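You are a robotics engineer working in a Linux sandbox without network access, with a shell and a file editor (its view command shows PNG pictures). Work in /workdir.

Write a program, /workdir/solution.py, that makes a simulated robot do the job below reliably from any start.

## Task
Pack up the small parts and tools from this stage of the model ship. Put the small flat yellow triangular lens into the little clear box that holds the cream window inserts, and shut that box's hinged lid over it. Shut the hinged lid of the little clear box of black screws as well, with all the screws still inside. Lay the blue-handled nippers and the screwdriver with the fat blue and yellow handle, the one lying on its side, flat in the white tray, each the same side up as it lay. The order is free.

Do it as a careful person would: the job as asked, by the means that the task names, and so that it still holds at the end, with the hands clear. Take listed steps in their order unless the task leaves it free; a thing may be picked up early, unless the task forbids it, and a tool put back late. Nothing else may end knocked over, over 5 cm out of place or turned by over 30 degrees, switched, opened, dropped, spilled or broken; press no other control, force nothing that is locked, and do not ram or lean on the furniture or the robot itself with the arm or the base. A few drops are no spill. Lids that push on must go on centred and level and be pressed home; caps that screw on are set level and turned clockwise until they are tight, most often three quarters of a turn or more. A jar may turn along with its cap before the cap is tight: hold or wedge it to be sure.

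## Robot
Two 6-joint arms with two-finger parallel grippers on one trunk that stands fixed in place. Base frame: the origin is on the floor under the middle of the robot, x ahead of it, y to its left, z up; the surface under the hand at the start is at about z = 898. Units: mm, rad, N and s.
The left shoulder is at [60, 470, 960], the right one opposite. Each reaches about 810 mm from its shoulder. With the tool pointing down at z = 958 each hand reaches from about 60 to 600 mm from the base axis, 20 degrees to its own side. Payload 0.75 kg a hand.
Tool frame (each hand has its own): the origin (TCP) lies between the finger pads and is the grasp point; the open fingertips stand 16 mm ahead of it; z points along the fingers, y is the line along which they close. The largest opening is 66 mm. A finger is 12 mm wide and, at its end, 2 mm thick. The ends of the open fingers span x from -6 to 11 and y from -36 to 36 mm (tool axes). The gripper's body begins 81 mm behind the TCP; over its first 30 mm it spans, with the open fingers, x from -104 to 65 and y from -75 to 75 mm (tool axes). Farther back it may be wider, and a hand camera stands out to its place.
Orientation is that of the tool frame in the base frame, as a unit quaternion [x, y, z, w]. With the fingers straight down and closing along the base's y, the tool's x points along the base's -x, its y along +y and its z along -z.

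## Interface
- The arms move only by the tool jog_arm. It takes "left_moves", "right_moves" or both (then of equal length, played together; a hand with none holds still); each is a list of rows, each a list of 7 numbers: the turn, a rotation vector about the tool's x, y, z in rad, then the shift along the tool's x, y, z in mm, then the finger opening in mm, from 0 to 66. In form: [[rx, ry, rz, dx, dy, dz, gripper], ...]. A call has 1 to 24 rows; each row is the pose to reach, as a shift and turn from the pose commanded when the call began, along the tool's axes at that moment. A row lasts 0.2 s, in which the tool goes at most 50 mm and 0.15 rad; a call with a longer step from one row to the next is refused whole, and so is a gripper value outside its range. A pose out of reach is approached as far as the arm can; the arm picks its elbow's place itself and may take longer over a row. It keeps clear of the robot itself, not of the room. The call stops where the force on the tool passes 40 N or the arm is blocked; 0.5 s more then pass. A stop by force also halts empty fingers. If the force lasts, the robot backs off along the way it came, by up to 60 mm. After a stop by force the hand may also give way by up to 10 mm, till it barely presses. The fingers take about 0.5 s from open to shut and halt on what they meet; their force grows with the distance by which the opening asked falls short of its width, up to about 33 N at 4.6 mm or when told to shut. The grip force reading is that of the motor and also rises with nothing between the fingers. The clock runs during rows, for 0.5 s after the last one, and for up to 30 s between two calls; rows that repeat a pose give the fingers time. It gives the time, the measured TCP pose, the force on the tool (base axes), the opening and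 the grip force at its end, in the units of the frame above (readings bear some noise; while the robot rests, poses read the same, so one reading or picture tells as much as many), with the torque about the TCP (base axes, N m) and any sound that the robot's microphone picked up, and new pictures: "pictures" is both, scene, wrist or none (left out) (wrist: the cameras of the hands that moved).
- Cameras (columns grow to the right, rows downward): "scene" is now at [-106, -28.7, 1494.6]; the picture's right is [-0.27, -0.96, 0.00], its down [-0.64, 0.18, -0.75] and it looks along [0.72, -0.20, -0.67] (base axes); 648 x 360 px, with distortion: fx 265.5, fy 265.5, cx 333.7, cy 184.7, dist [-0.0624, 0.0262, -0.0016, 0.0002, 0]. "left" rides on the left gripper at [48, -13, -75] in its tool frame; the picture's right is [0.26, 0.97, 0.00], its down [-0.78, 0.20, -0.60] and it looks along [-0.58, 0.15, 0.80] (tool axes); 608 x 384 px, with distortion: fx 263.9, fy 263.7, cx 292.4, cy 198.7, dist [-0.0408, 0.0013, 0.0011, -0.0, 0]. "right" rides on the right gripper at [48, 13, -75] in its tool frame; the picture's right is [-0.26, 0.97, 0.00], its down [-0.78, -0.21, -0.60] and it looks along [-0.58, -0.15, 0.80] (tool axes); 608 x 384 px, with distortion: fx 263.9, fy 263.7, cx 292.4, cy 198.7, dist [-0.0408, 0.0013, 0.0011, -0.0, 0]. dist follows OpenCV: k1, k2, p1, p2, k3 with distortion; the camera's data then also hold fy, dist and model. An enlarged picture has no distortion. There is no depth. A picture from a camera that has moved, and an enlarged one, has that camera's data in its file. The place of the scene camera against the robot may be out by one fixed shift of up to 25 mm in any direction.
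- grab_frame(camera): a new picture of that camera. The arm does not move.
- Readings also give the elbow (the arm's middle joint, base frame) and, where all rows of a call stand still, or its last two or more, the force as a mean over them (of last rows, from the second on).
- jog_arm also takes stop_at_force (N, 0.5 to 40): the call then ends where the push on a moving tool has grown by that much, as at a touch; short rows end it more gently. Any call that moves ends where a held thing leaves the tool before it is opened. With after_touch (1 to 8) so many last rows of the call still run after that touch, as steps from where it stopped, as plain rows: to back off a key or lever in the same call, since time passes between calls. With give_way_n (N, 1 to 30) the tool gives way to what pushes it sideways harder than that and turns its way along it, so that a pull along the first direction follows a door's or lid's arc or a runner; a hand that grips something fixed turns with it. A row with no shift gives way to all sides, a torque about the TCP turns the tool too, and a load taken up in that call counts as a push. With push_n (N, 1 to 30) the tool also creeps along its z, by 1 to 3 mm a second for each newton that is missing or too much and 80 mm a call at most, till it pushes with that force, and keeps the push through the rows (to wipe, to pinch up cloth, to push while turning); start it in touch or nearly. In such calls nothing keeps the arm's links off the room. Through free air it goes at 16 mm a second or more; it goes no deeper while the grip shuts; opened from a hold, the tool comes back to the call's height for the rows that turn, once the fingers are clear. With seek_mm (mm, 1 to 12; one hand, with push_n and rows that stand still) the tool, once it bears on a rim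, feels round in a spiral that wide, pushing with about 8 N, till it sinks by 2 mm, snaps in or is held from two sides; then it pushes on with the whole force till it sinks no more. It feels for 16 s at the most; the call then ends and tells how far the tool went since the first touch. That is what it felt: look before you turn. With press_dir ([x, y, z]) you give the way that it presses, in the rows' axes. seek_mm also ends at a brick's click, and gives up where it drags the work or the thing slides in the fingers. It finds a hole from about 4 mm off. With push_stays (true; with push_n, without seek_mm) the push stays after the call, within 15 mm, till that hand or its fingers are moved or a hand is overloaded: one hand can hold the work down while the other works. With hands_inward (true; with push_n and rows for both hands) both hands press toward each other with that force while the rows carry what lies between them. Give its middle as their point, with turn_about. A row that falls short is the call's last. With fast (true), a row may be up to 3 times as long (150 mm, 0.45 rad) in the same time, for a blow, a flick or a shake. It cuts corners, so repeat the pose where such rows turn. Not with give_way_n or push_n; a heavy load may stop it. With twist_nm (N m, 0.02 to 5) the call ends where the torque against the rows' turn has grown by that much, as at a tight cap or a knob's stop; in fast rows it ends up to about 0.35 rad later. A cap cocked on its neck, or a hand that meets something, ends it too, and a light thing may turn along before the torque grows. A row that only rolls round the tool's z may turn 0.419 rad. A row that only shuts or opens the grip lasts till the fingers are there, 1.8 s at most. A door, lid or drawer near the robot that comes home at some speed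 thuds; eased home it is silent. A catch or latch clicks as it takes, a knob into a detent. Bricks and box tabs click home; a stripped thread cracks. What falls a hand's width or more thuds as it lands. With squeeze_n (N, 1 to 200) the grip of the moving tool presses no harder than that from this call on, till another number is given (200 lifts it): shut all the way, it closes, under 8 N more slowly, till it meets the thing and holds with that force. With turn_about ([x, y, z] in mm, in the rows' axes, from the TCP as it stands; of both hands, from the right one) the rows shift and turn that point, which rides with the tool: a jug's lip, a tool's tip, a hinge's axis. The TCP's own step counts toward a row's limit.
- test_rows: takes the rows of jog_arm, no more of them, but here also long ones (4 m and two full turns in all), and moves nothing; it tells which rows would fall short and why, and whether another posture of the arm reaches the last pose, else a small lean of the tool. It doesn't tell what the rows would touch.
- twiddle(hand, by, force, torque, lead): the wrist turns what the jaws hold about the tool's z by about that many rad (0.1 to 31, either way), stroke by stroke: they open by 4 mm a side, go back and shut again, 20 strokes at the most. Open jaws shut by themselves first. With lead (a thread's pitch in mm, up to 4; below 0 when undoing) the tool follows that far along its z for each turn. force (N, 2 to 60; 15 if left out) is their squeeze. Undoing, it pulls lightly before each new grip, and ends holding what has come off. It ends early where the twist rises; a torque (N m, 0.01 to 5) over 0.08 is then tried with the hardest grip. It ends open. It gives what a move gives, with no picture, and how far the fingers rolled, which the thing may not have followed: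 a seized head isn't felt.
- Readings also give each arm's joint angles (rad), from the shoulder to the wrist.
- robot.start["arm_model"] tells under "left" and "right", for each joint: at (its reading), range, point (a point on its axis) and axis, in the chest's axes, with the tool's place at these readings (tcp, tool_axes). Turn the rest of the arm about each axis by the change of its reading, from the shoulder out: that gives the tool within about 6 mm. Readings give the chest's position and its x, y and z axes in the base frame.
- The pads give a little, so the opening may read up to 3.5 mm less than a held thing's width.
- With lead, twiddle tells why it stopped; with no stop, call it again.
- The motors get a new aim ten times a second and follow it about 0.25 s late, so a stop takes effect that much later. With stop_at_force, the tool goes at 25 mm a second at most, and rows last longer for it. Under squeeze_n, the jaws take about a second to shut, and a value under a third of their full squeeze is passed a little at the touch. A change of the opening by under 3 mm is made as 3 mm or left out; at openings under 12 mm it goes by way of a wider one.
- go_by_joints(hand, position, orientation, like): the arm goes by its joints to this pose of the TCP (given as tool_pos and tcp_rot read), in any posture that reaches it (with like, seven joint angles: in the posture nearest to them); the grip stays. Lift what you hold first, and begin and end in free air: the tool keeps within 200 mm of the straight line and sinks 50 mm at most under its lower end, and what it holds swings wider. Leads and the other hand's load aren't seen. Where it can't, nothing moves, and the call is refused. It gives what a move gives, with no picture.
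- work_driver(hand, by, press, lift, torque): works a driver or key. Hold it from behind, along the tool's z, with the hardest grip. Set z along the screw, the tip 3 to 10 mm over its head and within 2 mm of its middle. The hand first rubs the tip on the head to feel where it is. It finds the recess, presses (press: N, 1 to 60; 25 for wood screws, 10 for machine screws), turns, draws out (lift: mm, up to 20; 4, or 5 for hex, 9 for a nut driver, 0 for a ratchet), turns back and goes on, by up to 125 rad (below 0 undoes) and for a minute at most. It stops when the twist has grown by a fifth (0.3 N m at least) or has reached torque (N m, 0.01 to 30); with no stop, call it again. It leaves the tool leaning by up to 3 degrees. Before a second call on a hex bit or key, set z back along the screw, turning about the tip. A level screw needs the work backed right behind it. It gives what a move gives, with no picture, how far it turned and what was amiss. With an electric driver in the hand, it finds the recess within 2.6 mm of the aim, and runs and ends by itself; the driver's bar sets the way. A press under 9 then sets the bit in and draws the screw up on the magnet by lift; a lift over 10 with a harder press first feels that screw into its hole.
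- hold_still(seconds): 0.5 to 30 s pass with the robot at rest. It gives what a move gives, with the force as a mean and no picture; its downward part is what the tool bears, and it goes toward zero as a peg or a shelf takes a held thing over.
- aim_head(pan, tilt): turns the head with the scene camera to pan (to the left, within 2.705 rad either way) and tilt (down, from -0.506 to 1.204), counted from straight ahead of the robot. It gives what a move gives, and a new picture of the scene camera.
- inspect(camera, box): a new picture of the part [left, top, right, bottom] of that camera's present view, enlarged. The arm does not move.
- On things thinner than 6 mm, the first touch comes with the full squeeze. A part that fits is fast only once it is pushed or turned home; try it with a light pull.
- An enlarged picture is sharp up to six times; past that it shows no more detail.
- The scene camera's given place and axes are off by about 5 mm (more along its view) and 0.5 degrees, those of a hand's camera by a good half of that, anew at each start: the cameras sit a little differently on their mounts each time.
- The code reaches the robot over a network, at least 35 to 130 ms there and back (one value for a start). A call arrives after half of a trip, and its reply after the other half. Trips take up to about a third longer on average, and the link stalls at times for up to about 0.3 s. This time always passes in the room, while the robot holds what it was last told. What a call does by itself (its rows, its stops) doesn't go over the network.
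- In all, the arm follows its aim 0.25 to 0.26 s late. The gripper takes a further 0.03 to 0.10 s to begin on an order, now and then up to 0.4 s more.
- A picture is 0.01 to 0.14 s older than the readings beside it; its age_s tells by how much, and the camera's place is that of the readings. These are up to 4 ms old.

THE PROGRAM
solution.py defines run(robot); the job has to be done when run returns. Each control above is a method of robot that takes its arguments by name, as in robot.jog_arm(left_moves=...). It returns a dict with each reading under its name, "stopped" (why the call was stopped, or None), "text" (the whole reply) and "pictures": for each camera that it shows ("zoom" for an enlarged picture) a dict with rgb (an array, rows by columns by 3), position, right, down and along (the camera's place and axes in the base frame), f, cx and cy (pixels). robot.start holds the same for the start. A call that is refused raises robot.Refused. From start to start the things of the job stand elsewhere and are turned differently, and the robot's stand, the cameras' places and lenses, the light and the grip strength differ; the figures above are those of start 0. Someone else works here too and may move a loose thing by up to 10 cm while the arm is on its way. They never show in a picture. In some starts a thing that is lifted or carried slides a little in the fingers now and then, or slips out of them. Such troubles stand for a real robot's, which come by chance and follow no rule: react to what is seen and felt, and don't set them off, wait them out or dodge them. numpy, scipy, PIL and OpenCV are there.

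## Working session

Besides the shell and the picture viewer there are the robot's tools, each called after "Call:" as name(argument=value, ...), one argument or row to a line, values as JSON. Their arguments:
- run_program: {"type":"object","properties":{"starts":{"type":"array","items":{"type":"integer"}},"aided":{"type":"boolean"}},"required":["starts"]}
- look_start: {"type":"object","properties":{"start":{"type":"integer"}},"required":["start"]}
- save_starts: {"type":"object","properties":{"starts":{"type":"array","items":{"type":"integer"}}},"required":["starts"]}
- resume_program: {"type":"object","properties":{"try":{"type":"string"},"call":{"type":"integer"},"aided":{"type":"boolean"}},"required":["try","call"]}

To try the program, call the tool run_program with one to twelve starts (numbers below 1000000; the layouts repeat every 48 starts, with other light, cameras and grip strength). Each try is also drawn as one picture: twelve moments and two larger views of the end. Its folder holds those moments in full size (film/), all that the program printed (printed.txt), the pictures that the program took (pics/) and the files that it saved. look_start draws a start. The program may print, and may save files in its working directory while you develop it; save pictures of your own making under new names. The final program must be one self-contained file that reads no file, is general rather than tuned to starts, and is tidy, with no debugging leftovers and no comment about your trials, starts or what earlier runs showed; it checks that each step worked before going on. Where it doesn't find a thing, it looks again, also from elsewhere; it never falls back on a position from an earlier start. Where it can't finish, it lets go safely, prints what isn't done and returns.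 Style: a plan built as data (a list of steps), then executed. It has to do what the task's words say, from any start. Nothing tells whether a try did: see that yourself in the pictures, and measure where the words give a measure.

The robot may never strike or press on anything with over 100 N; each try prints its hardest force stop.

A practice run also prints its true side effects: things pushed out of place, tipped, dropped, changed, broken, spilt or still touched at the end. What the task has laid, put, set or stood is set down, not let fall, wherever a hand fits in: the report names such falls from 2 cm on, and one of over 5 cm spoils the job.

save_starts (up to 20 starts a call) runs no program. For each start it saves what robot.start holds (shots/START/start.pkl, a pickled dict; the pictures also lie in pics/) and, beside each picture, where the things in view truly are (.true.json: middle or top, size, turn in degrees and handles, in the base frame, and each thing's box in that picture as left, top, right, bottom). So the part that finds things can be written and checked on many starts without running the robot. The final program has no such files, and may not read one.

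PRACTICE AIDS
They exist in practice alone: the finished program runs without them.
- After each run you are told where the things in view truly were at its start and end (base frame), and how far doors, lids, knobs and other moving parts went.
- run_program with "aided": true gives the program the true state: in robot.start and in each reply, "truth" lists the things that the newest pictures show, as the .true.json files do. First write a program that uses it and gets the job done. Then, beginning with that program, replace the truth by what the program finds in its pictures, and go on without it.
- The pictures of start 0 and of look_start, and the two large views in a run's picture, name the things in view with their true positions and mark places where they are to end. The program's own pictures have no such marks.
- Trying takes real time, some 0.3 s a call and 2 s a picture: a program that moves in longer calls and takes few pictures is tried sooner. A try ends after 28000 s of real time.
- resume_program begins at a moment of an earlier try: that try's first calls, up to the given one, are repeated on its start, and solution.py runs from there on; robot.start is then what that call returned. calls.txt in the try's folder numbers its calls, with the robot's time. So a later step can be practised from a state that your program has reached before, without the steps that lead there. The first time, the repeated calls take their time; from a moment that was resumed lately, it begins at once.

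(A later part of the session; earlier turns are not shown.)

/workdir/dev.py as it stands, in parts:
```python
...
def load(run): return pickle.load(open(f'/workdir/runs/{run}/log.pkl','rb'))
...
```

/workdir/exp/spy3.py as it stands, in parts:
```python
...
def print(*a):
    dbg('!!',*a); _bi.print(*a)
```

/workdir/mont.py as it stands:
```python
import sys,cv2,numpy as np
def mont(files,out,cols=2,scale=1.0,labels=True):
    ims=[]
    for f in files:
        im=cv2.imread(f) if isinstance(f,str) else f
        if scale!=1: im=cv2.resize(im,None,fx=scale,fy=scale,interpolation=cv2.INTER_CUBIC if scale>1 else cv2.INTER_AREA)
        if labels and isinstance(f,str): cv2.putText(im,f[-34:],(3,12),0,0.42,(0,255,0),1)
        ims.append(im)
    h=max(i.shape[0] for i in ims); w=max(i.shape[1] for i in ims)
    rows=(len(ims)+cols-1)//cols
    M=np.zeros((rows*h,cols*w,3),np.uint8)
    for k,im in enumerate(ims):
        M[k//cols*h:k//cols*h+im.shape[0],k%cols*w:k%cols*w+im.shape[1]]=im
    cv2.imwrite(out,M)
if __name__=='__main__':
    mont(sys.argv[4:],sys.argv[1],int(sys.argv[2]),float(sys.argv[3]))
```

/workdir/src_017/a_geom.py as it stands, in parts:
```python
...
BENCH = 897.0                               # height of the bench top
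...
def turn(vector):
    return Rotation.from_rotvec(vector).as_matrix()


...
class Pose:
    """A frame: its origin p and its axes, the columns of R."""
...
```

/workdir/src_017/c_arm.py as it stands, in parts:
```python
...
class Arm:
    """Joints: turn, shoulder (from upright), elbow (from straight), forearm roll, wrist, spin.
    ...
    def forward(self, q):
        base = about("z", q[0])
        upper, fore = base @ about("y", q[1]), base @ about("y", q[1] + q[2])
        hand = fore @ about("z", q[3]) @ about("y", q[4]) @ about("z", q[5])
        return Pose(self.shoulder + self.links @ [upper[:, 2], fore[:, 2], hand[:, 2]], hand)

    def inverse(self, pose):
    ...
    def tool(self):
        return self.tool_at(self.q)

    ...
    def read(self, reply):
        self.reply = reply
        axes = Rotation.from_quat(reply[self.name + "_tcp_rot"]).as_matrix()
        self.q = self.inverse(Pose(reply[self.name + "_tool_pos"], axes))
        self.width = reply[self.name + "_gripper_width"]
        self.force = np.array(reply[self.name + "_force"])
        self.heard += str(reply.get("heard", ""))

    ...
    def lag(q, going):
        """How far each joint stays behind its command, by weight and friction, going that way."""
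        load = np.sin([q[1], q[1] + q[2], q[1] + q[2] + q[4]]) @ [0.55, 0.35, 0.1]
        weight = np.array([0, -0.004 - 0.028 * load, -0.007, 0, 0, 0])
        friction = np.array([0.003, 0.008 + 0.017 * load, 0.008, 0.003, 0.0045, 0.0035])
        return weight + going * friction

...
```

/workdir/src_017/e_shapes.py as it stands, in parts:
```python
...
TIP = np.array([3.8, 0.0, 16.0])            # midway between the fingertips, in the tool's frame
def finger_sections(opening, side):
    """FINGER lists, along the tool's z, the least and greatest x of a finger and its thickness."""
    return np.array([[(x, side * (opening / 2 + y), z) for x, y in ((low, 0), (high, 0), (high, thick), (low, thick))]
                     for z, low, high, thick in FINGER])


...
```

```bash
cd /workdir && cat dev.py; sed -n 1,45p runs/018_start17/out.txt | cut -c1-170
```

```text
import glob,pickle,sys,time,json,os
for f in sorted(glob.glob('/workdir/src/*.py')): exec(compile(open(f).read(),f,'exec'))
from mont import mont
np.set_printoptions(precision=2,suppress=True,linewidth=190)
def load(run): return pickle.load(open(f'/workdir/runs/{run}/log.pkl','rb'))
def tool_of(r,h): return Pose(r[h+'_tool_pos'],Rotation.from_quat(r[h+'_tcp_rot']).as_matrix())
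def as_view(k):
    v=View(dict(rgb=k['rgb'],position=k['p'],right=k['R'][:,0],down=k['R'][:,1],along=k['R'][:,2],f=k['f'][0],fy=k['f'][1],cx=k['c'][0],cy=k['c'][1],dist=k['dist']))
    v.clear=k.get('clear',v.clear); v.tool=Pose(k['tp'],k['tR']); v.w=k['w']; v.tag=k['tag']; v.h=k['h']; v.errors=k.get('errors'); return v
def views(run): return [as_view(k) for n,k,r in load(run) if n=='view']
def bgr(v,gamma=1.0): return np.ascontiguousarray((255*(v.rgb[...,::-1]/255.)**gamma).astype(np.uint8))
def draw(im,v,pts,col=(0,255,0),closed=True,sc=1):
    uv=(v.project(pts)+.5)*sc-.5
    cv2.polylines(im,[np.round(uv*16).astype(np.int32)],closed,col,1,cv2.LINE_AA,4)
def dots(im,v,pts,col=(0,0,255),sc=1,r=1.5):
    for u in (v.project(pts).reshape(-1,2)+.5)*sc-.5: cv2.circle(im,tuple(np.round(u*16).astype(int)),int(r*16),col,-1,cv2.LINE_AA,4)
def tiles_of(run):
    L=load(run); c=[k for n,k,r in L if n=='cal'][0]; fix=Pose(*c['fix'])
    T=[View(r['pictures']['zoom']) for n,k,r in L if n=='inspect' and k['camera']=='scene'][:10]
    return [t.posed(fix@t.pose) for t in T]
def ortho(v,P,half,z,step=0.2,gamma=0.8,tick=10):
    xs=np.arange(-half[0],half[0],step); ys=np.arange(half[1],-half[1],-step)
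    X,Y=np.meshgrid(xs,ys); im=v.sample(bgr(v,gamma),P(np.stack([X,Y,np.full_like(X,z)],-1)))
    for x in range(-int(half[0]//tick)*tick,int(half[0]),tick):
        for y in range(-int(half[1]//tick)*tick,int(half[1]),tick):
            cv2.drawMarker(im,(int(round((x+half[0])/step)),int(round((half[1]-y)/step))),(0,0,255) if x==0 or y==0 else (0,255,0),cv2.MARKER_CROSS,5)
    return im
def best_tile(T,p): return min(T,key=lambda t:np.abs((t.project(p)-t.size/2)/t.size).max())
 find tray None 0.94 [ 433.6 -262.4    0. ] 0 d [0. 0.] 0.0   
 find  inserts None 0.93 [347.9 114.5   0. ] 18 d [0. 0.] 0.0 lid 105  
 find f screws None 0.93 [ 394.2 -112.5    0. ] -90 d [0. 0.] 0.0 lid 105  
 find low lens None 0.95 [461.4  46.9   0. ] 141 d [0. 0.] 0.0   
 find nippers None 0.88 [487.6 -50.8   0. ] -99 d [0. 0.] 0.0   
 find ewdriver None 0.91 [ 325.4 -171.9    0. ] -17 d [0. 0.] 0.0   
strip [-195.13   82.37]
push 71 box of screws right lean 10
 glance f screws 20 0.89 [ 394.2 -112.5    0. ] -90 d [-0. -0.] -0.1 lid 105  
 glance f screws 10 0.85 [ 392.3 -112.5    0. ] -90 d [-1.9  0.1] 0.5 lid 75  
 glance f screws 10 0.86 [ 392.1 -112.3    0. ] -89 d [-0.2  0.2] 0.3 lid 38  
 lid [(961, -5, ''), (961, -4, ''), (942, 2, ''), (944, -1, ''), (940, 9, ''), (939, 1, ''), (936, 14, 'click'), (936, 16, '')]
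 find f screws 25 0.88 [ 393.  -109.5    0. ] -90 d [0.9 2.7] -0.3 lid 0  
== survey 97 missing []
 plan yellow lens 50 4.0s
take 97 yellow lens left lean 15 roll 0 flip 0 [-2.  3.  1.]
 glance low lens 20 0.99 [461.3  47.3   0. ] 141 d [-0.1  0.2] -0.5   
 glance low lens 20 0.96 [461.1  47.    0. ] 141 d [-0.2 -0.2] 0.0   
 touch [-0.  0.  1.]
!! put the lens in the box of inserts: the fingers missed the yellow lens
 find low lens 25 0.95 [458.   67.5   0. ] 73 d [-3.1 20.4] -68.3   
== survey 118 missing []
 plan yellow lens 41 0.7s
take 118 yellow lens left lean 10 roll 0 flip 3 [ 3. -2.  1.]
 glance low lens 20 0.99 [457.5  67.    0. ] 73 d [-0.5 -0.5] 0.5   
 glance low lens 20 0.95 [457.5  66.9   0. ] 74 d [ 0.  -0.1] 0.2   
 touch [ 0.1 -0.9  6. ]
!! put the lens in the box of inserts: the fingers missed the yellow lens
== survey 147 missing []
 plan yellow lens 41 0.7s
take 147 yellow lens left lean 10 roll 0 flip 3 [ 3. -2.  1.]
 glance low lens 20 0.96 [457.4  66.9   0. ] 74 d [-0.5 -0.5] 0.9   
 glance low lens 20 0.96 [457.5  67.    0. ] 74 d [0.1 0.1] -0.1   
 touch [ 1.1 -1.8  2.2]
!! put the lens in the box of inserts: the fingers missed the yellow lens
 find low lens 25 0.95 [441.8  95.7   0. ] 107 d [-15.7  28.7] 33.5   
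== survey 174 missing []
 plan yellow lens 24 2.4s
take 174 yellow lens left lean 5 roll 0 flip 0 [-2.  3.  1.]
 glance low lens 20 0.96 [441.6  95.7   0. ] -122 d [-0.2  0. ] 131.1   
 glance low lens 20 0.00 [441.6  95.7   0. ] -122 d [0. 0.] 0.0   
!! put the lens in the box of inserts: the yellow lens isn't where it was
 find low lens 25 0.00 [441.6  95.7   0. ] -122 d [0. 0.] 0.0   
 find low lens None 0.95 [381.1  40.    0. ] 108 d [-60.5 -55.7] -130.6   
== survey 200 missing []
```

```bash
cd /workdir && cat > t30.py <<'E'
# readings of one arm over a range of calls, in the model's frame
from dev import *
run,a,b=sys.argv[1],int(sys.argv[2]),int(sys.argv[3]); h=sys.argv[4] if len(sys.argv)>4 else 'left'
L=load(run)
class R: start=L[0][2]
arm=Arm(R,h); n=0
for name,k,r in L[1:]:
    if name=='view':
        if k['h']==h and k['tag'][0]=='h': arm.errors=k['errors']
        continue
    if name in('cal','held'):
        if name=='cal': arm.errors=k['errors'][h=='right']
        continue
    n+=1
    if a<=n<=b and h+'_tool_pos' in r:
        arm.read(r); T=arm.tool; rows=k.get(h+'_moves',[])
        low=T([finger_sections(arm.width,s)[0] for s in (1,-1)])[...,2].min(1)-BENCH
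        print(n,name[:4],len(rows),'tip',(T(TIP)-[0,0,BENCH]).round(1),'low',low.round(1),'w',arm.width,r[h+'_grip_force'],'F',arm.force,'q',arm.q.round(3),(r.get('stopped') or '')[:30],'PIC' if r.get('pictures') else '')
E
python3 t30.py 018_start17 100 112; python3 t30.py 018_start17 124 142;  python3 t30.py 018_start17 153 168
```

```text
100 jog_ 1 tip [444.2  55.6  82.7] low [81.6 81.4] w 66.1 0.0 F [ 14.7 -16.1   6.6] q [-0.83  0.77  0.78  0.04  1.37 -0.22]  PIC
101 jog_ 5 tip [461.1  44.2  16.9] low [15.6 15.6] w 29.1 0.1 F [ 4.1 -4.7  6.7] q [-0.82  0.86  0.83  0.04  1.21 -0.2 ]  
102 jog_ 1 tip [461.1  44.2  16.4] low [15.1 15.1] w 29.1 0.0 F [ 11.4 -12.6   3.7] q [-0.82  0.86  0.83  0.04  1.21 -0.2 ]  
103 jog_ 1 tip [460.9  44.1  16.3] low [15. 15.] w 29.1 0.0 F [ 10.5 -11.6   2.7] q [-0.82  0.86  0.83  0.04  1.21 -0.2 ]  PIC
104 jog_ 2 tip [462.3  42.8   5.2] low [4.  3.9] w 29.1 0.1 F [-7.4  7.5  1.6] q [-0.82  0.88  0.84  0.04  1.19 -0.2 ]  
105 jog_ 1 tip [462.9  42.2   7.2] low [6. 6.] w 29.1 0.1 F [-10.7  12.6  -5.1] q [-0.82  0.88  0.83  0.04  1.19 -0.21]  
106 jog_ 2 tip [463.8  41.2   2.3] low [1.  1.1] w 29.1 0.1 F [ 4.8 -4.5  9.7] q [-0.82  0.89  0.84  0.03  1.18 -0.2 ]  
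107 jog_ 1 tip [463.9  41.2   2.2] low [1.  0.9] w 29.1 0.2 F [ 2.5 -4.  11.4] q [-0.82  0.89  0.83  0.04  1.18 -0.2 ]  
108 jog_ 1 tip [464.   41.1   2.2] low [1.  0.9] w 28.8 0.0 F [ 7.4 -7.4 14.5] q [-0.82  0.89  0.84  0.04  1.17 -0.2 ]  
109 jog_ 2 tip [464.   41.2   2.2] low [1.  0.9] w 28.8 0.1 F [ 10.4 -11.   17.9] q [-0.82  0.88  0.84  0.04  1.17 -0.21]  
110 jog_ 2 tip [464.1  41.2   2.2] low [1.  0.9] w 28.8 0.1 F [  9.8 -10.2  17.6] q [-0.82  0.88  0.85  0.04  1.16 -0.21]  
111 jog_ 3 tip [467.1  44.1   2.6] low [1.2 1.2] w 0.0 0.0 F [-9.1  8.8 -4. ] q [-0.82  0.88  0.85  0.04  1.16 -0.21] stopped in row 3 (left hand):  
112 jog_ 4 tip [466.9  44.3   2.7] low [1.4 1.4] w 0.0 0.0 F [-8.   8.7 -2.9] q [-0.82  0.88  0.85  0.04  1.16 -0.21]  
124 jog_ 1 tip [458.6  69.1  14.3] low [13.4 13.4] w 31.9 0.0 F [-12.4  13.2  -2.1] q [-0.79  0.85  0.84  0.01  1.29 -0.14]  
125 jog_ 1 tip [458.6  68.1  14.2] low [13.2 13.4] w 31.9 0.2 F [ 5.1 -4.9 -5.3] q [-0.79  0.85  0.84  0.01  1.29 -0.13]  
126 jog_ 1 tip [458.7  68.   14.6] low [13.6 13.8] w 31.9 0.1 F [ 4.6 -3.4 -4.9] q [-0.79  0.86  0.83  0.01  1.29 -0.13]  PIC
127 jog_ 2 tip [462.3  66.8  13.4] low [12.4 12.6] w 31.9 0.1 F [ 7.2 -8.1  5.3] q [-0.79  0.85  0.84  0.01  1.27 -0.13]  
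128 jog_ 1 tip [461.3  68.4  11. ] low [10.2 10. ] w 31.9 0.1 F [ 4.2 -4.3  6.3] q [-0.79  0.85  0.85  0.01  1.27 -0.14]  
129 jog_ 1 tip [460.5  68.3   4.1] low [3.3 3.2] w 31.9 0.2 F [-19.8  18.4  -3.9] q [-0.79  0.87  0.85  0.01  1.27 -0.13]  
130 jog_ 1 tip [461.9  67.6  19.6] low [18.6 18.7] w 31.9 0.1 F [ 12.9 -11.5  -1.1] q [-0.79  0.84  0.85  0.01  1.27 -0.13]  
131 jog_ 1 tip [462.4  67.5  21. ] low [20.  20.1] w 31.9 0.0 F [-18.4  19.8  -4.5] q [-0.79  0.85  0.83  0.01  1.28 -0.13]  
132 jog_ 1 tip [462.3  66.8   6.6] low [5.7 5.7] w 31.9 0.2 F [0.9 0.  4.9] q [-0.79  0.87  0.84  0.01  1.27 -0.13]  
133 jog_ 1 tip [459.9  68.8  13.4] low [12.5 12.5] w 31.9 0.0 F [ 18.8 -20.9   1.6] q [-0.79  0.85  0.86  0.01  1.27 -0.13]  
134 jog_ 1 tip [463.4  68.7  17.7] low [16.8 16.8] w 31.9 0.1 F [-18.8  17.2  -4.1] q [-0.78  0.85  0.84  0.01  1.27 -0.13]  
135 jog_ 4 tip [462.4  65.4  11.9] low [10.9 11. ] w 31.9 0.1 F [-7.5  8.9  0.6] q [-0.79  0.85  0.85  0.01  1.25 -0.13]  
136 jog_ 3 tip [461.7  67.6   8.7] low [7.8 7.8] w 31.9 0.1 F [ 7.1 -7.4  6.4] q [-0.79  0.85  0.86  0.01  1.25 -0.14]  
137 jog_ 3 tip [464.   66.7   9.7] low [8.7 8.8] w 31.9 0.0 F [-11.9  10.2   0.1] q [-0.78  0.85  0.86  0.01  1.24 -0.14]  
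138 jog_ 3 tip [463.6  66.2   9.8] low [8.8 8.9] w 31.9 0.0 F [-14.4  16.3  -3.2] q [-0.79  0.85  0.86  0.01  1.25 -0.14]  
139 jog_ 3 tip [462.2  66.7   6.8] low [5.9 5.8] w 31.9 0.0 F [-1.7  3.3  2.6] q [-0.79  0.86  0.86  0.01  1.24 -0.14]  
140 jog_ 3 tip [461.   66.8   5.9] low [5. 5.] w 0.0 21.9 F [-0.1 -1.3  4.2] q [-0.79  0.85  0.87  0.01  1.24 -0.14]  
141 jog_ 4 tip [460.9  66.8   5.5] low [4.6 4.6] w 0.0 21.8 F [-1.4  1.6  2.8] q [-0.79  0.86  0.86  0.01  1.25 -0.14]  
142 jog_ 7 tip [448.9  77.3  97. ] low [95.9 95.9] w 0.0 21.5 F [-1.1  1.6 -9.4] q [-0.79  0.74  0.76  0.01  1.43 -0.14]  
153 jog_ 1 tip [459.2  69.1  15.6] low [14.7 14.7] w 32.2 0.0 F [-15.2  14.   -2.7] q [-0.79  0.85  0.84  0.01  1.29 -0.14]  
154 jog_ 1 tip [459.6  68.5  17. ] low [16.1 16.1] w 32.2 0.1 F [ 15.6 -16.2   0.7] q [-0.79  0.85  0.83  0.01  1.29 -0.14]  
155 jog_ 1 tip [459.6  68.4  17.5] low [16.6 16.7] w 32.2 0.1 F [ 15.  -15.7   0.2] q [-0.79  0.85  0.83  0.01  1.29 -0.14]  PIC
156 jog_ 2 tip [462.2  67.9  14.7] low [13.8 13.8] w 32.2 0.0 F [ 0.7 -1.5  3.1] q [-0.79  0.85  0.85  0.01  1.27 -0.14]  
157 jog_ 1 tip [461.3  67.5  10.2] low [9.3 9.3] w 32.2 0.0 F [-18.3  19.7  -4. ] q [-0.79  0.86  0.85  0.01  1.26 -0.14]  
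158 jog_ 1 tip [460.3  67.1   5.9] low [5.  5.1] w 32.2 0.0 F [-19.6  18.9  -4.2] q [-0.79  0.87  0.84  0.    1.28 -0.14]  
159 jog_ 1 tip [462.6  65.9  15.7] low [14.7 14.9] w 32.2 0.0 F [ 17.9 -19.    1.1] q [-0.79  0.85  0.84  0.01  1.27 -0.14]  
160 jog_ 1 tip [462.3  67.5  15.6] low [14.7 14.7] w 32.2 0.1 F [ 6.2 -6.1  6.7] q [-0.79  0.85  0.84  0.01  1.27 -0.14]  
161 jog_ 1 tip [460.7  68.1   7. ] low [6.1 6.2] w 32.2 0.1 F [-1.  -0.4  4.2] q [-0.79  0.86  0.85  0.01  1.27 -0.14]  
162 jog_ 2 tip [462.4  66.    6.3] low [5.3 5.4] w 32.2 0.0 F [ 9.3 -9.2  4.9] q [-0.79  0.86  0.85  0.01  1.26 -0.14]  
163 jog_ 2 tip [463.3  65.7   5.3] low [4.3 4.4] w 32.2 0.0 F [ 7.7 -8.9  5.6] q [-0.79  0.86  0.85  0.01  1.25 -0.14]  
164 jog_ 2 tip [463.3  67.    4.6] low [3.6 3.8] w 32.2 0.1 F [ 0.3 -1.7  1.3] q [-0.79  0.86  0.86  0.01  1.25 -0.14]  
165 jog_ 2 tip [462.   67.4   2.9] low [2. 2.] w 32.2 0.1 F [ 8.4 -8.3  5.7] q [-0.79  0.86  0.86  0.01  1.25 -0.14]  
166 jog_ 2 tip [463.1  65.8   3. ] low [2.  2.1] w 32.2 0.0 F [ 6.  -5.9  5.2] q [-0.79  0.86  0.86  0.01  1.24 -0.14]  
167 jog_ 3 tip [462.8  65.9   2.1] low [1.2 1.2] w 0.0 22.3 F [-2.7  1.1  1.1] q [-0.79  0.86  0.86  0.01  1.24 -0.14]  
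168 jog_ 4 tip [462.8  66.    1.9] low [1. 1.] w 0.0 22.3 F [-2.1  2.   1.4] q [-0.79  0.86  0.86  0.01  1.24 -0.14]  
```

```bash
cd /workdir && cat > t31.py <<'E'
# commands vs readings (mrad)
from dev import *
def trace(run,h):
    L=load(run)
    class R: start=L[0][2]
    arm=Arm(R,h); n=0; cmd=None; out=[]
    for name,k,r in L[1:]:
        if name=='view':
            if k['h']==h and k['tag'][0]=='h': arm.errors=k['errors']
            continue
        if name in('cal','held'):
            if name=='cal': arm.errors=k['errors'][h=='right']
            continue
        n+=1
        if name=='go_by_joints' and k['hand']==h:
            cmd=Pose(k['position'],Rotation.from_quat(k['orientation']).as_matrix()); arm.read(r)
        if name=='jog_arm' and h+'_moves' in k:
            rows=k[h+'_moves']; q0=arm.q; arm.read(r)
            cs=[arm.inverse(cmd@Pose(x[3:6],turn(x[:3]))) for x in rows]
            cmd=cmd@Pose(rows[-1][3:6],turn(rows[-1][:3]))
            out.append(dict(n=n,t=r['time_s'],cs=cs,q=arm.q,q0=q0,tip=arm.tool(TIP)-[0,0,BENCH],stopped=r['stopped'],F=arm.force,w=arm.width,pic=bool(r.get('pictures'))))
            if r['stopped']: cmd=arm.forward(arm.q)
    return out
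if __name__=='__main__':
    run,a,b=sys.argv[1],int(sys.argv[2]),int(sys.argv[3]); h=sys.argv[4] if len(sys.argv)>4 else 'left'
    ref=None
    for o in trace(run,h):
        if a<=o['n']<=b:
            ref=o['q'] if ref is None else ref
            f=lambda x:np.round(1000*x).astype(int)
            print(o['n'],'%.1f'%o['t'],len(o['cs']),'cmd',f(o['cs'][-1]-ref),'q',f(o['q']-ref),'cmd-q',f(o['cs'][-1]-o['q']),'z %.1f'%o['tip'][2])
E
python3 t31.py 018_start17 122 141; echo;  python3 t31.py 018_start17 152 166; echo; python3 t31.py 018_start31 100 112
```

```text
122 227.0 1 cmd [  0 -24  -8   1   8   0] q [0 0 0 0 0 0] cmd-q [  0 -24  -8   1   8   0] z 85.8
123 229.8 5 cmd [   5   56  126    8 -181  -18] q [   4   36  125    8 -183  -21] cmd-q [ 1 20  1  0  2  3] z 29.9
124 230.6 1 cmd [  -1   81  118    2 -172  -11] q [   0   63  127    4 -177  -19] cmd-q [-1 18 -9 -3  5  8] z 14.3
125 231.3 1 cmd [   0   37  120    4 -177  -19] q [   0   63  127    2 -181  -16] cmd-q [  0 -26  -7   3   4  -2] z 14.2
126 232.1 1 cmd [   0   37  120    4 -177  -19] q [   0   63  125    2 -180  -16] cmd-q [  0 -26  -5   3   2  -2] z 14.6
127 234.1 2 cmd [   5   70  136    9 -204  -22] q [   3   62  133    1 -204  -17] cmd-q [ 2  8  3  8  0 -6] z 13.4
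128 234.8 1 cmd [  -1   82  138   14 -196  -17] q [   0   62  141   12 -205  -18] cmd-q [-1 20 -4  2  9  1] z 11.0
129 235.6 1 cmd [   5   94  121    3 -190  -18] q [   1   76  138    7 -202  -17] cmd-q [  4  19 -17  -4  11  -1] z 4.1
130 236.4 1 cmd [   6   29  118    7 -188  -17] q [   2   48  137    5 -202  -16] cmd-q [  4 -19 -20   2  14  -1] z 19.6
131 237.2 1 cmd [   2   70  115    5 -186  -16] q [   4   53  124    3 -190  -14] cmd-q [-1 17 -9  2  4 -2] z 21.0
132 237.9 1 cmd [  -1   91  136    9 -204  -14] q [   1   78  126    6 -200  -13] cmd-q [-2 13 10  3 -4 -1] z 6.6
133 238.7 1 cmd [   1   29  145    6 -200  -13] q [   0   53  148    8 -205  -15] cmd-q [  1 -24  -3  -2   5   2] z 13.4
134 239.5 1 cmd [   5   70  121    8 -196  -15] q [   5   54  134    7 -200  -10] cmd-q [  0  16 -13   1   5  -5] z 17.7
135 240.8 4 cmd [  -1   77  141    3 -217  -23] q [   0   61  141    5 -218  -16] cmd-q [-1 16  0 -2  1 -6] z 11.9
136 242.0 3 cmd [   5   78  144    9 -212  -23] q [   2   62  149    5 -218  -21] cmd-q [ 3 16 -5  4  7 -2] z 8.7
137 243.2 3 cmd [   5   79  131    9 -224  -16] q [   4   61  149    4 -229  -21] cmd-q [  1  18 -18   5   5   5] z 9.7
138 244.4 3 cmd [  -1   79  133    9 -219  -16] q [   2   62  147    6 -227  -18] cmd-q [ -3  18 -13   3   8   2] z 9.8
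139 245.6 3 cmd [  -1   80  152    9 -222  -23] q [   0   63  154   10 -229  -20] cmd-q [-1 17 -1 -1  6 -3] z 6.8
140 247.9 3 cmd [  -1   80  152    9 -222  -23] q [   0   63  158    7 -229  -22] cmd-q [-1 18 -5  2  7 -1] z 5.9
141 249.3 4 cmd [  -1   80  152    9 -222  -23] q [  -1   65  155    8 -226  -22] cmd-q [ 0 16 -3  1  4  0] z 5.5

152 267.2 5 cmd [-2 22 -3  3  4 -3] q [0 0 0 0 0 0] cmd-q [-2 22 -3  3  4 -3] z 30.3
153 268.0 1 cmd [  4  49 -18   0  12   0] q [ 0 27 -3  0  7 -1] cmd-q [  4  22 -15   0   6   1] z 15.6
154 268.8 1 cmd [  0   1 -10   0   7  -1] q [-1 25 -4  0  5 -1] cmd-q [  0 -24  -6   0   2   0] z 17.0
155 269.6 1 cmd [  0   1 -10   0   7  -1] q [ 0 24 -3 -2  5  0] cmd-q [  0 -23  -6   2   2  -1] z 17.5
156 271.5 2 cmd [  4  35   9   3 -20   5] q [  2  23   9   0 -19   4] cmd-q [ 2 12  0  3 -1  1] z 14.7
157 272.2 1 cmd [ -2  51  -7   0 -11   4] q [  1  30  12  -1 -22   5] cmd-q [ -2  22 -18   1  11  -1] z 10.2
158 273.0 1 cmd [  1  61 -11  -1  -5   5] q [  1  43   2  -6 -11   5] cmd-q [  0  19 -13   5   6   0] z 5.9
159 273.8 1 cmd [  1  -5   9   3 -20   5] q [  1  27   0  -3 -17   3] cmd-q [  0 -32   9   6  -3   2] z 15.7
160 274.6 1 cmd [  1  35  16   5 -17   3] q [  1  25   3   1 -13   4] cmd-q [ 0 10 14  4 -3 -1] z 15.6
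161 275.3 1 cmd [  1  50  21   1 -20   4] q [  1  36  10  -1 -18   2] cmd-q [ 0 14 11  2 -2  2] z 7.0
162 276.3 2 cmd [  1  42  14   3 -33   2] q [  1  38  11  -2 -32   3] cmd-q [ 1  4  3  5 -1 -1] z 6.3
163 277.2 2 cmd [  4  43  17   3 -36  -2] q [  1  38  15  -2 -40   1] cmd-q [ 3  5  2  5  4 -3] z 5.3
164 278.2 2 cmd [  4  44  20   3 -31  -2] q [  3  36  20  -3 -42   4] cmd-q [ 1  8 -1  6 11 -6] z 4.6
165 279.2 2 cmd [ -2  45  22   3 -34  -2] q [  2  37  24  -1 -41   1] cmd-q [-3  8 -2  4  6 -3] z 2.9
166 280.2 2 cmd [ -2  46  25   3 -47   5] q [  1  37  25  -2 -51   7] cmd-q [-3  9  0  4  4 -2] z 3.0

100 205.7 1 cmd [  1 -30   0   0  -1  -2] q [0 0 0 0 0 0] cmd-q [  1 -30   0   0  -1  -2] z 84.0
101 206.4 1 cmd [  1 -30   0   0  -1  -2] q [-1  2 -2  2  3  0] cmd-q [  1 -31   2  -2  -4  -1] z 83.9
102 209.3 5 cmd [  -4   20  188   -3 -218   -1] q [  -1   28  185   -1 -214   -2] cmd-q [-4 -8  3 -2 -4  1] z 14.5
103 210.1 1 cmd [  -1    4  178   -1 -214   -2] q [  -1   28  190   -2 -216   -2] cmd-q [  0 -24 -11   0   2   0] z 13.3
104 210.9 1 cmd [  -1    4  178   -1 -214   -2] q [  -1   29  187   -2 -213   -1] cmd-q [  0 -24  -9   1  -1   0] z 13.6
105 212.7 2 cmd [  -5   30  211    3 -250    5] q [  -2   36  209    2 -247    0] cmd-q [-3 -6  2  1 -3  5] z 4.0
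106 213.5 1 cmd [  -2   -8  202    2 -247    0] q [  -1   37  207    1 -244    1] cmd-q [ -1 -45  -5   0  -3  -1] z 4.1
107 214.3 1 cmd [  -1  -12  211    1 -244    1] q [  -3   33  209    3 -241   -1] cmd-q [  1 -45   2  -2  -3   2] z 5.7
108 215.2 2 cmd [   1   34  222   -3 -265    5] q [  -2   42  215    1 -257   -1] cmd-q [ 3 -8  6 -4 -8  6] z -0.9
109 216.1 1 cmd [   1   -5  224   -3 -269    5] q [   1   40  220   -5 -263    4] cmd-q [  1 -44   4   1  -6   2] z -1.1
110 216.9 1 cmd [  -5   37  226    3 -272   -2] q [  -1   39  221    0 -265    1] cmd-q [-4 -2  5  3 -8 -2] z -1.2
111 219.1 3 cmd [  -5   37  226    3 -272   -2] q [  -7   34  231    1 -271    0] cmd-q [ 3  3 -5  2 -2 -2] z -1.3
112 220.4 4 cmd [  -5   37  226    3 -272   -2] q [  -7   34  231    1 -271    0] cmd-q [ 3  3 -5  2 -2 -2] z -1.3
```

```bash
cd /workdir && cat > t32.py <<'E'
from t31 import *
D={}
for run in sorted(glob.glob('runs/01[238]_start*')):
    for h in('left','right'):
        T=trace(run[5:],h); rows=[]; prev=None
        for o in T:
            cs=np.array(([prev] if prev is not None else [])+o['cs']); prev=cs[-1]
            if o['stopped'] or len(cs)<2 or o['tip'][2]<30 and not 0 or o['tip'][2]<8: 
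                if o['stopped'] or len(cs)<2 or o['tip'][2]<8 or o['w']<1: continue
            d=cs[-1]-cs[-2]; m=o['q']-o['q0']
            rows.append(np.r_[o['q'],cs[-1]-o['q'],d,m,len(o['cs']),o['tip'][2],o['n']])
        D[run[5:],h]=np.array(rows)
pickle.dump(D,open('lag.pkl','wb'))
E
python3 t32.py; cat > t33.py <<'E'
from dev import *
D=pickle.load(open('lag.pkl','rb'))
for key,R in D.items():
    q,e,d,m=R[:,:6],R[:,6:12],R[:,12:18],R[:,18:24]
    s=''
    for j in range(6):
        ok=(np.abs(m[:,j])>0.004)&(np.abs(d[:,j])>0.002)&(d[:,j]*m[:,j]>0)
        mod=np.array([Arm.lag(a,np.sign(b))[j] for a,b in zip(q,d)])
        r=1000*(e[:,j]-mod)
        up,dn=r[ok&(d[:,j]>0)],r[ok&(d[:,j]<0)]
        s+=' | %3.0f %3.0f ~%2.0f'%(np.median(up),np.median(dn),1.5*np.median(np.abs(np.r_[up-np.median(up),dn-np.median(dn)])))
    print(key[0][-7:].replace('start',''),key[1][0],s)
E
python3 t33.py 2>/dev/null
```

```text
_0 l  |   1  -1 ~ 1 |   1  -2 ~ 3 |  -2   3 ~ 3 |   0  -1 ~ 2 |  -3   2 ~ 4 |   0   1 ~ 4
_0 r  |  -0   2 ~ 2 |   1  -2 ~ 3 |  -1  -0 ~ 5 |   0   0 ~ 2 |   2   1 ~ 5 |   3  -3 ~ 4
_1 l  |   2  -1 ~ 2 |  -2  -1 ~ 3 |   4  -0 ~ 4 |   1   2 ~ 3 |  -1  -3 ~ 4 |   4  -3 ~ 3
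_1 r  |  -0  -1 ~ 2 |   0  -1 ~ 2 |  -0  -1 ~ 3 |  -1   0 ~ 3 |  -1   1 ~ 3 |   1  -1 ~ 2
20 l  |   0   1 ~ 2 |   1   0 ~ 3 |  -0  -3 ~ 5 |   0   1 ~ 2 |  -1   1 ~ 2 |   2  -1 ~ 5
20 r  |   0   2 ~ 2 |  -1   2 ~ 3 |  -1  -3 ~ 5 |  -1  -2 ~ 4 |   3   2 ~ 4 |   3  -2 ~ 4
_3 l  |  -1   1 ~ 1 |  -0   0 ~ 2 |  -0  -3 ~ 4 |  -2  -0 ~ 4 |   1   2 ~ 3 |   1  -2 ~ 2
_3 r  |  -1  -0 ~ 2 |  -0  -0 ~ 3 |  -0   1 ~ 5 |   1  -0 ~ 3 |  -2   1 ~ 3 |   2  -1 ~ 5
33 l  |   2   1 ~ 3 |  -1  -3 ~ 3 |   2   3 ~ 5 |  -0   0 ~ 3 |  -2   1 ~ 6 |   3   1 ~ 4
33 r  |   0  -3 ~ 3 |  -2  -2 ~ 3 |   5   0 ~ 6 |  -2   0 ~ 3 |  -2  -3 ~ 5 |   1  -3 ~ 3
_8 l  |   3  -1 ~ 2 |  -2  -1 ~ 4 |  -2   4 ~ 6 |   1   2 ~ 3 |   1  -1 ~ 6 |   2   0 ~ 3
_8 r  |   1  -0 ~ 2 |   0  -1 ~ 3 |   1  -2 ~ 5 |  -1   1 ~ 3 |   1  -1 ~ 4 |   2  -2 ~ 3
11 l  |   0   0 ~ 3 |   1   1 ~ 4 |   1  -5 ~ 7 |  -1  -2 ~ 4 |   0  -0 ~ 4 |   4  -3 ~ 2
11 r  |  -0  -0 ~ 3 |   0  -1 ~ 3 |  -2  -1 ~ 6 |   1   1 ~ 3 |   3   2 ~ 6 |   0  -2 ~ 4
14 l  |  -0  -1 ~ 2 |  -2  -0 ~ 3 |   0   3 ~ 5 |   1   2 ~ 4 |  -2  -0 ~ 6 |   3  -5 ~ 4
14 r  |  -1  -1 ~ 2 |  -1  -1 ~ 3 |   0  -0 ~ 3 |   0   2 ~ 2 |  -1  -0 ~ 4 |   0  -5 ~ 3
15 l  |   2  -0 ~ 1 |  -0   4 ~ 3 |  -2  -4 ~ 7 |   0  -0 ~ 1 |   2   2 ~ 6 |   4  -3 ~ 3
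15 r  |  -0   0 ~ 2 |  -1  -1 ~ 3 |   2  -0 ~ 4 |   0  -2 ~ 2 |  -0  -1 ~ 4 |   1  -2 ~ 3
_2 l  |   3   0 ~ 3 |   1  -3 ~ 1 |   3  -0 ~ 3 |  -1   1 ~ 2 |   2  -1 ~ 5 |   3  -1 ~ 4
_2 r  |   0   1 ~ 2 |  -1  -3 ~ 3 |   1  -0 ~ 3 |  -1  -2 ~ 3 |   1  -1 ~ 4 |   1  -1 ~ 4
21 l  |  -1   1 ~ 1 |   1  -2 ~ 2 |   1   1 ~ 3 |  -1   1 ~ 4 |   1  -1 ~ 3 |   3  -1 ~ 3
21 r  |  -0  -1 ~ 1 |  -1   1 ~ 3 |   1  -3 ~ 5 |   2   0 ~ 2 |   2  -1 ~ 5 |   0  -4 ~ 5
22 l  |  -1   0 ~ 1 |   0  -0 ~ 3 |  -0  -0 ~ 3 |   3   0 ~ 2 |  -0   1 ~ 5 |   2   0 ~ 4
22 r  |  -1  -0 ~ 1 |   1  -1 ~ 2 |   0  -2 ~ 4 |   1   0 ~ 3 |   1   1 ~ 3 |   0  -1 ~ 3
25 l  |   1   1 ~ 2 |  -0   1 ~ 3 |  -0  -2 ~ 5 |  -1  -1 ~ 3 |  -1   1 ~ 4 |   3  -4 ~ 5
25 r  |  -2  -3 ~ 3 |   0  -2 ~ 3 |   2  -0 ~ 3 |  -1  -1 ~ 3 |  -2  -0 ~ 4 |   1  -3 ~ 3
28 l  |   1   1 ~ 3 |  -1   1 ~ 3 |   2  -2 ~ 7 |  -0   1 ~ 4 |  -1   1 ~ 5 |   2  -0 ~ 6
28 r  |  -1  -1 ~ 3 |  -0  -0 ~ 3 |   1   0 ~ 6 |   0   1 ~ 3 |  -0  -1 ~ 5 |   1  -3 ~ 4
29 l  |  -1  -1 ~ 3 |   1   1 ~ 4 |   3  -2 ~ 4 |   2   1 ~ 4 |   2  -1 ~ 3 |   1  -1 ~ 4
29 r  |   0  -1 ~ 2 |  -1  -2 ~ 3 |   3   4 ~ 4 |  -2  -3 ~ 5 |  -3  -0 ~ 3 |   2  -1 ~ 4
_4 l  |  -1   0 ~ 3 |  -1  -2 ~ 3 |   2   0 ~ 6 |   2  -1 ~ 3 |   1  -2 ~ 5 |   1  -4 ~ 5
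_4 r  |  -1  -1 ~ 2 |   0   1 ~ 4 |  -1  -0 ~ 4 |  -0   1 ~ 2 |   0   1 ~ 4 |   0  -3 ~ 5
_5 l  |   2   0 ~ 3 |  -2   2 ~ 3 |   0   1 ~ 4 |  -0  -0 ~ 2 |   1   1 ~ 4 |  -0  -0 ~ 3
_5 r  |  -1  -2 ~ 2 |  -1  -1 ~ 2 |  -1   0 ~ 5 |   1  -0 ~ 2 |   1  -2 ~ 3 |   0  -3 ~ 4
_7 l  |   0   0 ~ 2 |   1  -1 ~ 4 |  -2   1 ~ 4 |   1  -2 ~ 2 |  -1  -0 ~ 5 |   3   0 ~ 4
_7 r  |   0   0 ~ 2 |  -1   2 ~ 3 |  -1  -1 ~ 4 |  -0  -1 ~ 3 |   1   2 ~ 4 |   2  -0 ~ 3
17 l  |  -3   0 ~ 3 |  23  23 ~ 5 |  -1  -2 ~ 6 |   0   1 ~ 3 |   7   5 ~ 5 |   0  -0 ~ 3
17 r  |   0   2 ~ 2 |   1  -1 ~ 3 |  -5  -4 ~ 6 |   1   1 ~ 3 |   1   2 ~ 4 |   4   1 ~ 5
18 l  |   0   1 ~ 2 |  -2  -2 ~ 4 |  -2  -1 ~ 9 |   0  -0 ~ 3 |   1  -1 ~ 6 |   3  -1 ~ 4
18 r  |   0  -2 ~ 2 |   0  -3 ~ 3 |  -1   0 ~ 6 |   1  -2 ~ 3 |   0  -1 ~ 4 |   3  -1 ~ 2
23 l  |   0   0 ~ 2 |   2  -0 ~ 3 |   1  -1 ~ 4 |   2  -1 ~ 1 |   2   2 ~ 4 |   3  -1 ~ 3
23 r  |   1  -1 ~ 2 |  -2  -1 ~ 3 |   3  -1 ~ 4 |  -1   1 ~ 2 |   2  -2 ~ 4 |   1  -1 ~ 4
24 l  |   0   1 ~ 1 |  -0   1 ~ 2 |  -1  -1 ~ 3 |  -1  -0 ~ 3 |   1  -0 ~ 4 |   2  -2 ~ 4
24 r  |  -1  -1 ~ 2 |  -0  -1 ~ 2 |  -0  -0 ~ 4 |   0  -1 ~ 3 |   1   1 ~ 2 |  -0  -3 ~ 4
26 l  |  -1  -0 ~ 2 |  -0   0 ~ 3 |   1  -0 ~ 4 |  -1  -0 ~ 1 |  -1   2 ~ 2 |   3  -2 ~ 3
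26 r  |  -0   0 ~ 2 |   0  -2 ~ 3 |   0  -2 ~ 5 |  -1  -1 ~ 2 |   1   0 ~ 4 |   3  -1 ~ 4
27 l  |  -0   2 ~ 2 |  -0  -0 ~ 4 |   0  -0 ~ 4 |   1  -2 ~ 3 |   0   1 ~ 3 |  -0   0 ~ 4
27 r  |   0  -2 ~ 2 |  -2  -1 ~ 3 |  -0   1 ~ 5 |  -0  -1 ~ 3 |   0  -0 ~ 4 |   1  -5 ~ 4
30 l  |  -0   0 ~ 3 |  -2   0 ~ 3 |  -0   0 ~ 6 |   2  -1 ~ 3 |  -2   1 ~ 5 |   4  -1 ~ 3
30 r  |  -0  -0 ~ 2 |  -0  -1 ~ 4 |  -0   3 ~ 6 |  -0  -1 ~ 4 |   1   1 ~ 5 |   1  -1 ~ 4
31 l  |   2  -2 ~ 2 |  -3   1 ~ 4 |   3   2 ~ 5 |  -0   0 ~ 3 |  -1  -3 ~ 5 |   3  -3 ~ 2
31 r  |  -0  -1 ~ 2 |  -1  -1 ~ 2 |   0  -0 ~ 2 |  -1  -1 ~ 2 |   1  -1 ~ 4 |   2  -2 ~ 4
32 l  |  -4  -0 ~ 4 |  19  15 ~12 |   0   4 ~ 9 |   3   4 ~ 6 |   4   2 ~ 6 |  -1  -3 ~ 5
32 r  |  -0  -1 ~ 3 |   2  -3 ~ 4 |  -2  -7 ~ 6 |  -1  -2 ~ 4 |  -1  -0 ~ 4 |   2   2 ~ 3
34 l  |  -1  -0 ~ 1 |   1  -0 ~ 3 |  -2  -0 ~ 4 |   0  -0 ~ 2 |   1   2 ~ 4 |   0   0 ~ 5
34 r  |  -1   0 ~ 3 |  -2  -1 ~ 2 |   0   1 ~ 4 |  -0   2 ~ 2 |   0  -1 ~ 4 |   1  -3 ~ 5
35 l  |   0   2 ~ 3 |   1  -2 ~ 2 |  -2  -0 ~ 5 |  -2  -1 ~ 3 |  -0   1 ~ 3 |   3  -2 ~ 7
35 r  |  -1   1 ~ 3 |  -0  -4 ~ 5 |   1   1 ~ 7 |   0   0 ~ 3 |   2   0 ~ 5 |   4  -2 ~ 4
76 l  |  -1   0 ~ 2 |   1  -0 ~ 3 |   0  -1 ~ 4 |   0   3 ~ 4 |  -3   1 ~ 4 |  -2  -1 ~ 4
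76 r  |  -1  -1 ~ 3 |  -1  -1 ~ 2 |   2  -1 ~ 4 |   1  -1 ~ 4 |  -2  -1 ~ 4 |   0  -1 ~ 4
```

```bash
cd /workdir && cat > t34.py <<'E'
import glob,re,sys
for run in sorted(glob.glob(f'runs/{sys.argv[1]}_start*')):
    L=open(run+'/out.txt').read().splitlines()
    for i,l in enumerate(L):
        if l.startswith('take') and 'lens' in l:
            s=run[5:]+' '+re.sub(r'take |yellow lens |roll 0 ','',l)
            for m in L[i+1:]:
                if m.startswith(' touch') and 'tch' not in s: s+=' tch'+m[6:]
                if m.startswith(' held'): s+=' OK '+m[m.index('w '):m.index(']')+1]+' '+m.split()[2]; break
                if m.startswith(('!!','DROP')): s+=' FAIL '+m[-70:][:50]; break
            if 'tch' in s: print(s)
E
python3 t34.py '01[2-8]' | sed 's/  */ /g' | sort -k5,5n | cut -c1-150
```

```text
012_start20 99 left lean -10 flip 3 [-4. -0. 1.] tch [ 0.9 0.9 -0.1] OK w 15.5 d [ 0.8 0.1 -0.8] 0.81
012_start0 110 left lean 0 flip 0 [-2. 3. 1.] tch [-0.3 -0.3 -0.2] OK w 16.1 d [0.2 0. 0.4] 0.98
012_start8 130 left lean 0 flip 0 [-2. 3. 1.] tch [ 0.3 -0.8 0.2] OK w 16.2 d [ 1.4 0.3 -0.5] 0.99
013_start11 102 left lean 0 flip 3 [-2. 3. 1.] tch [ 1. -0.6 0.3] OK w 16.0 d [ 0.3 -0. 0. ] 0.73
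013_start14 103 left lean 0 flip 0 [-2. 3. 1.] tch [ 0.5 -0.6 0.1] OK w 16.0 d [ 0.3 -0. 0. ] 0.93
013_start15 114 left lean 0 flip 0 [-4. -0. 1.] tch [ 0.2 -0.1 -1.3] OK w 15.4 d [0.4 0. 0. ] 0.73
013_start2 98 left lean 0 flip 3 [2. 3. 1.] tch [-0. 0.3 -0.3] OK w 15.6 d [-0.9 0. -0. ] 0.82
013_start21 106 left lean 0 flip 0 [-4. -0. 1.] tch [ 0.7 -1. -1.7] OK w 15.5 d [0. 0. 0.] 0.57
013_start28 106 left lean 0 flip 3 [-4. -0. 1.] tch [ 0.6 -0.4 -1.8] OK w 15.5 d [-0.4 0. -0. ] 0.86
013_start29 130 left lean 0 flip 0 [-2. 3. 1.] tch [ 0.7 -0.1 0.2] OK w 16.0 d [0.3 0.1 0. ] 0.94
013_start4 102 left lean 0 flip 0 [-4. -0. 1.] tch [ 1. 0.1 -0.9] OK w 15.7 d [0. 0. 0.] 0.54
013_start5 102 left lean 0 flip 0 [-2. 3. 1.] tch [ 0.6 -0. -1. ] OK w 16.0 d [0.5 0. 0. ] 0.95
013_start7 146 left lean 0 flip 3 [-4. -0. 1.] tch [-0.1 0.2 0.4] OK w 15.4 d [ 0.3 0.1 -0. ] 0.85
014_start19 115 left lean 0 flip 3 [-2. 3. 1.] tch [ 0.7 -0.9 -0.1] OK w 16.0 d [ 0.2 -0. 0. ] 0.68
014_start19 140 left lean 0 flip 3 [-2. 3. 1.] tch [-0.1 -0.1 0. ] OK w 16.0 d [-0.2 -0. 0. ] 0.68
014_start19 163 left lean 0 flip 3 [2. 3. 1.] tch [ 0.6 -0.1 -0.5] OK w 16.0 d [ 0.3 -0. 0. ] 0.64
014_start6 122 left lean 0 flip 0 [-2. 3. 1.] tch [ 0.5 -0.8 0.3] OK w 16.0 d [ 0.1 0.1 -0. ] 0.99
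014_start9 101 left lean 0 flip 0 [-2. 3. 1.] tch [ 0.5 -1. -0.8] OK w 16.0 d [0.6 0.1 0. ] 0.89
014_start9 137 left lean 0 flip 3 [-4. -0. 1.] tch [-0.3 -0.1 -0.4] OK w 15.5 d [ 0.9 0.1 -0.2] 0.83
017_start12 124 left lean 0 flip 3 [2. 3. 1.] tch [ 0.3 -0.2 -0.5] OK w 15.6 d [ 0.8 0.1 -0.2] 0.85
017_start12 97 left lean 0 flip 3 [-4. -0. 1.] tch [ 0.5 0.2 -0.9] OK w 15.6 d [ 0.6 0.1 -0. ] 0.84
017_start13 131 left lean 0 flip 0 [-2. 3. 1.] tch [0.5 0.1 0. ] OK w 16.1 d [-0.1 -0. 0. ] 0.86
017_start13 96 left lean 0 flip 0 [-2. 3. 1.] tch [ 0.4 -0.7 0.1] OK w 16.1 d [0.5 0.1 0. ] 0.98
017_start16 123 left lean 0 flip 3 [-2. 3. 1.] tch [0.2 0. 1.1] OK w 16.0 d [ 0.6 -0. 0. ] 0.64
017_start16 96 left lean 0 flip 3 [ 4. -0. 1.] tch [-0.1 -0.5 1.2] OK w 16.2 d [ 0.4 0.1 -0.1] 0.65
017_start19 97 left lean 0 flip 3 [-2. 3. 1.] tch [ 0.2 -0.3 0.9] OK w 16.0 d [0. 0. 0.] 0.59
017_start6 97 left lean 0 flip 0 [-2. 3. 1.] tch [ 0.5 -0.8 -0.2] OK w 16.0 d [ 0. 0.1 -0. ] 0.99
017_start9 137 left lean 0 flip 3 [2. 3. 1.] tch [-0.6 0.5 0.2] OK w 16.0 d [ 1.5 0.1 -0.3] 0.94
017_start9 98 left lean 0 flip 0 [-2. 3. 1.] tch [ 1.1 -0.1 0.3] OK w 16.0 d [ 0.5 0.1 -0. ] 0.97
018_start23 122 left lean 0 flip 3 [-4. -0. 1.] tch [-0.1 -0.4 0.6] OK w 15.6 d [ 0.4 0.1 -0.1] 0.87
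018_start26 97 left lean 0 flip 3 [ 4. -0. 1.] tch [-0.6 -0.3 -0.8] OK w 16.1 d [0. 0. 0.] 0.59
018_start27 100 left lean 0 flip 0 [ 4. -0. 1.] tch [ 0.3 -0.8 0.6] OK w 16.0 d [ 0. 0.1 -0. ] 1.00
018_start30 101 left lean 0 flip 0 [-2. 3. 1.] tch [1. 1.2 0.3] OK w 15.9 d [0.1 0. 0. ] 0.92
018_start31 98 left lean 0 flip 0 [-2. 3. 1.] tch [ 0.6 -0.2 -1.2] OK w 16.0 d [-0.6 0. 0. ] 0.89
018_start34 108 left lean 0 flip 3 [-2. 3. 1.] tch [ 0.1 -0.2 -0.8] OK w 16.1 d [-0. -0.1 0. ] 0.63
018_start35 99 left lean 0 flip 3 [-2. 3. 1.] tch [ 1. -0.7 0. ] OK w 15.9 d [0. 0. 0.] 0.47
018_start76 98 left lean 0 flip 3 [-4. -0. 1.] tch [ 0.7 0.4 -1. ] OK w 15.5 d [ 0. 0.1 -0. ] 0.95
012_start1 101 left lean 5 flip 0 [-2. 3. 1.] tch [ 0.8 -0.4 0.6] OK w 15.9 d [-0.9 -0.1 1. ] 0.94
012_start33 102 left lean 5 flip 0 [ 3. -2. 1.] tch [ 0.2 -0.2 0.2] OK w 19.5 d [0.1 0.1 0.7] 0.94
016_start29 259 left lean 5 flip 3 [2. 3. 1.] tch [-0. -1. -0.3] OK w 15.5 d [ 0.5 -0. -0. ] 0.85
017_start19 134 left lean 5 flip 0 [-4. -0. 1.] tch [1. 0.2 0.7] OK w 15.6 d [-0.5 0. 0. ] 0.85
018_start17 200 left lean 5 flip 0 [-2. 3. 1.] tch [ 1.8 -1.5 0.7] OK w 16.0 d [ 0.6 0. -0. ] 1.03
018_start18 97 left lean 5 flip 0 [2. 3. 1.] tch [-0.2 0. 1. ] OK w 15.4 d [-0.9 -0. 0.1] 0.72
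018_start32 153 left lean 5 flip 3 [-3. -2. 1.] tch [ 0.1 -0.7 -1. ] OK w 19.4 d [ 0.5 -0. -0. ] 0.75
012_start3 134 left lean 10 flip 3 [ 3. -2. 1.] tch [-0.3 0.2 -0.4] OK w 19.2 d [-1.3 0.1 1.9] 0.90
013_start11 137 right lean 10 flip 3 [-2. 3. 1.] tch [-0.5 -0.1 0.4] OK w 16.0 d [-0.5 0. 0.1] 0.85
014_start10 125 left lean 10 flip 3 [-4. -0. 1.] tch [ 0.4 -0.8 -0.5] OK w 15.6 d [ 0.1 -0. 0. ] 0.90
014_start10 149 left lean 10 flip 0 [-2. 3. 1.] tch [ 0.7 -1.9 -0.4] OK w 16.1 d [ 0. 0.1 -0. ] 1.04
014_start10 98 left lean 10 flip 3 [-4. -0. 1.] tch [-0.2 -0.8 -0.9] OK w 15.6 d [ 0.5 0. -0.1] 0.90
018_start17 118 left lean 10 flip 3 [ 3. -2. 1.] tch [ 0.1 -0.9 6. ] FAIL put the lens in the box of inserts: the fingers mi
018_start17 147 left lean 10 flip 3 [ 3. -2. 1.] tch [ 1.1 -1.8 2.2] FAIL put the lens in the box of inserts: the fingers mi
018_start17 97 left lean 15 flip 0 [-2. 3. 1.] tch [-0. 0. 1.] FAIL put the lens in the box of inserts: the fingers mi
018_start24 98 left lean 15 flip 3 [ 3. -2. 1.] tch [ 1.2 -0.6 0.6] OK w 19.4 d [ 0. -0.1 0. ] 1.04
018_start32 98 left lean 15 flip 3 [-3. -2. 1.] tch [ 0.4 0.2 -1.1] OK w 19.4 d [-0.4 -0. 0.1] 0.94
013_start7 109 right lean 20 flip 0 [2. 3. 1.] tch [0.5 0.3 0.9] OK w 15.4 d [ 0.3 0. -0. ] 0.80
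013_start25 134 left lean 25 flip 0 [ 3. -2. 1.] tch [ 0.7 -0.7 0.4] OK w 19.0 d [ 0.4 -0. -0.1] 0.87
013_start22 100 left lean 30 flip 0 [ 3. -2. 1.] tch [ 0.1 -0.4 0.4] OK w 19.4 d [-0.4 -0. 0.2] 1.04
```

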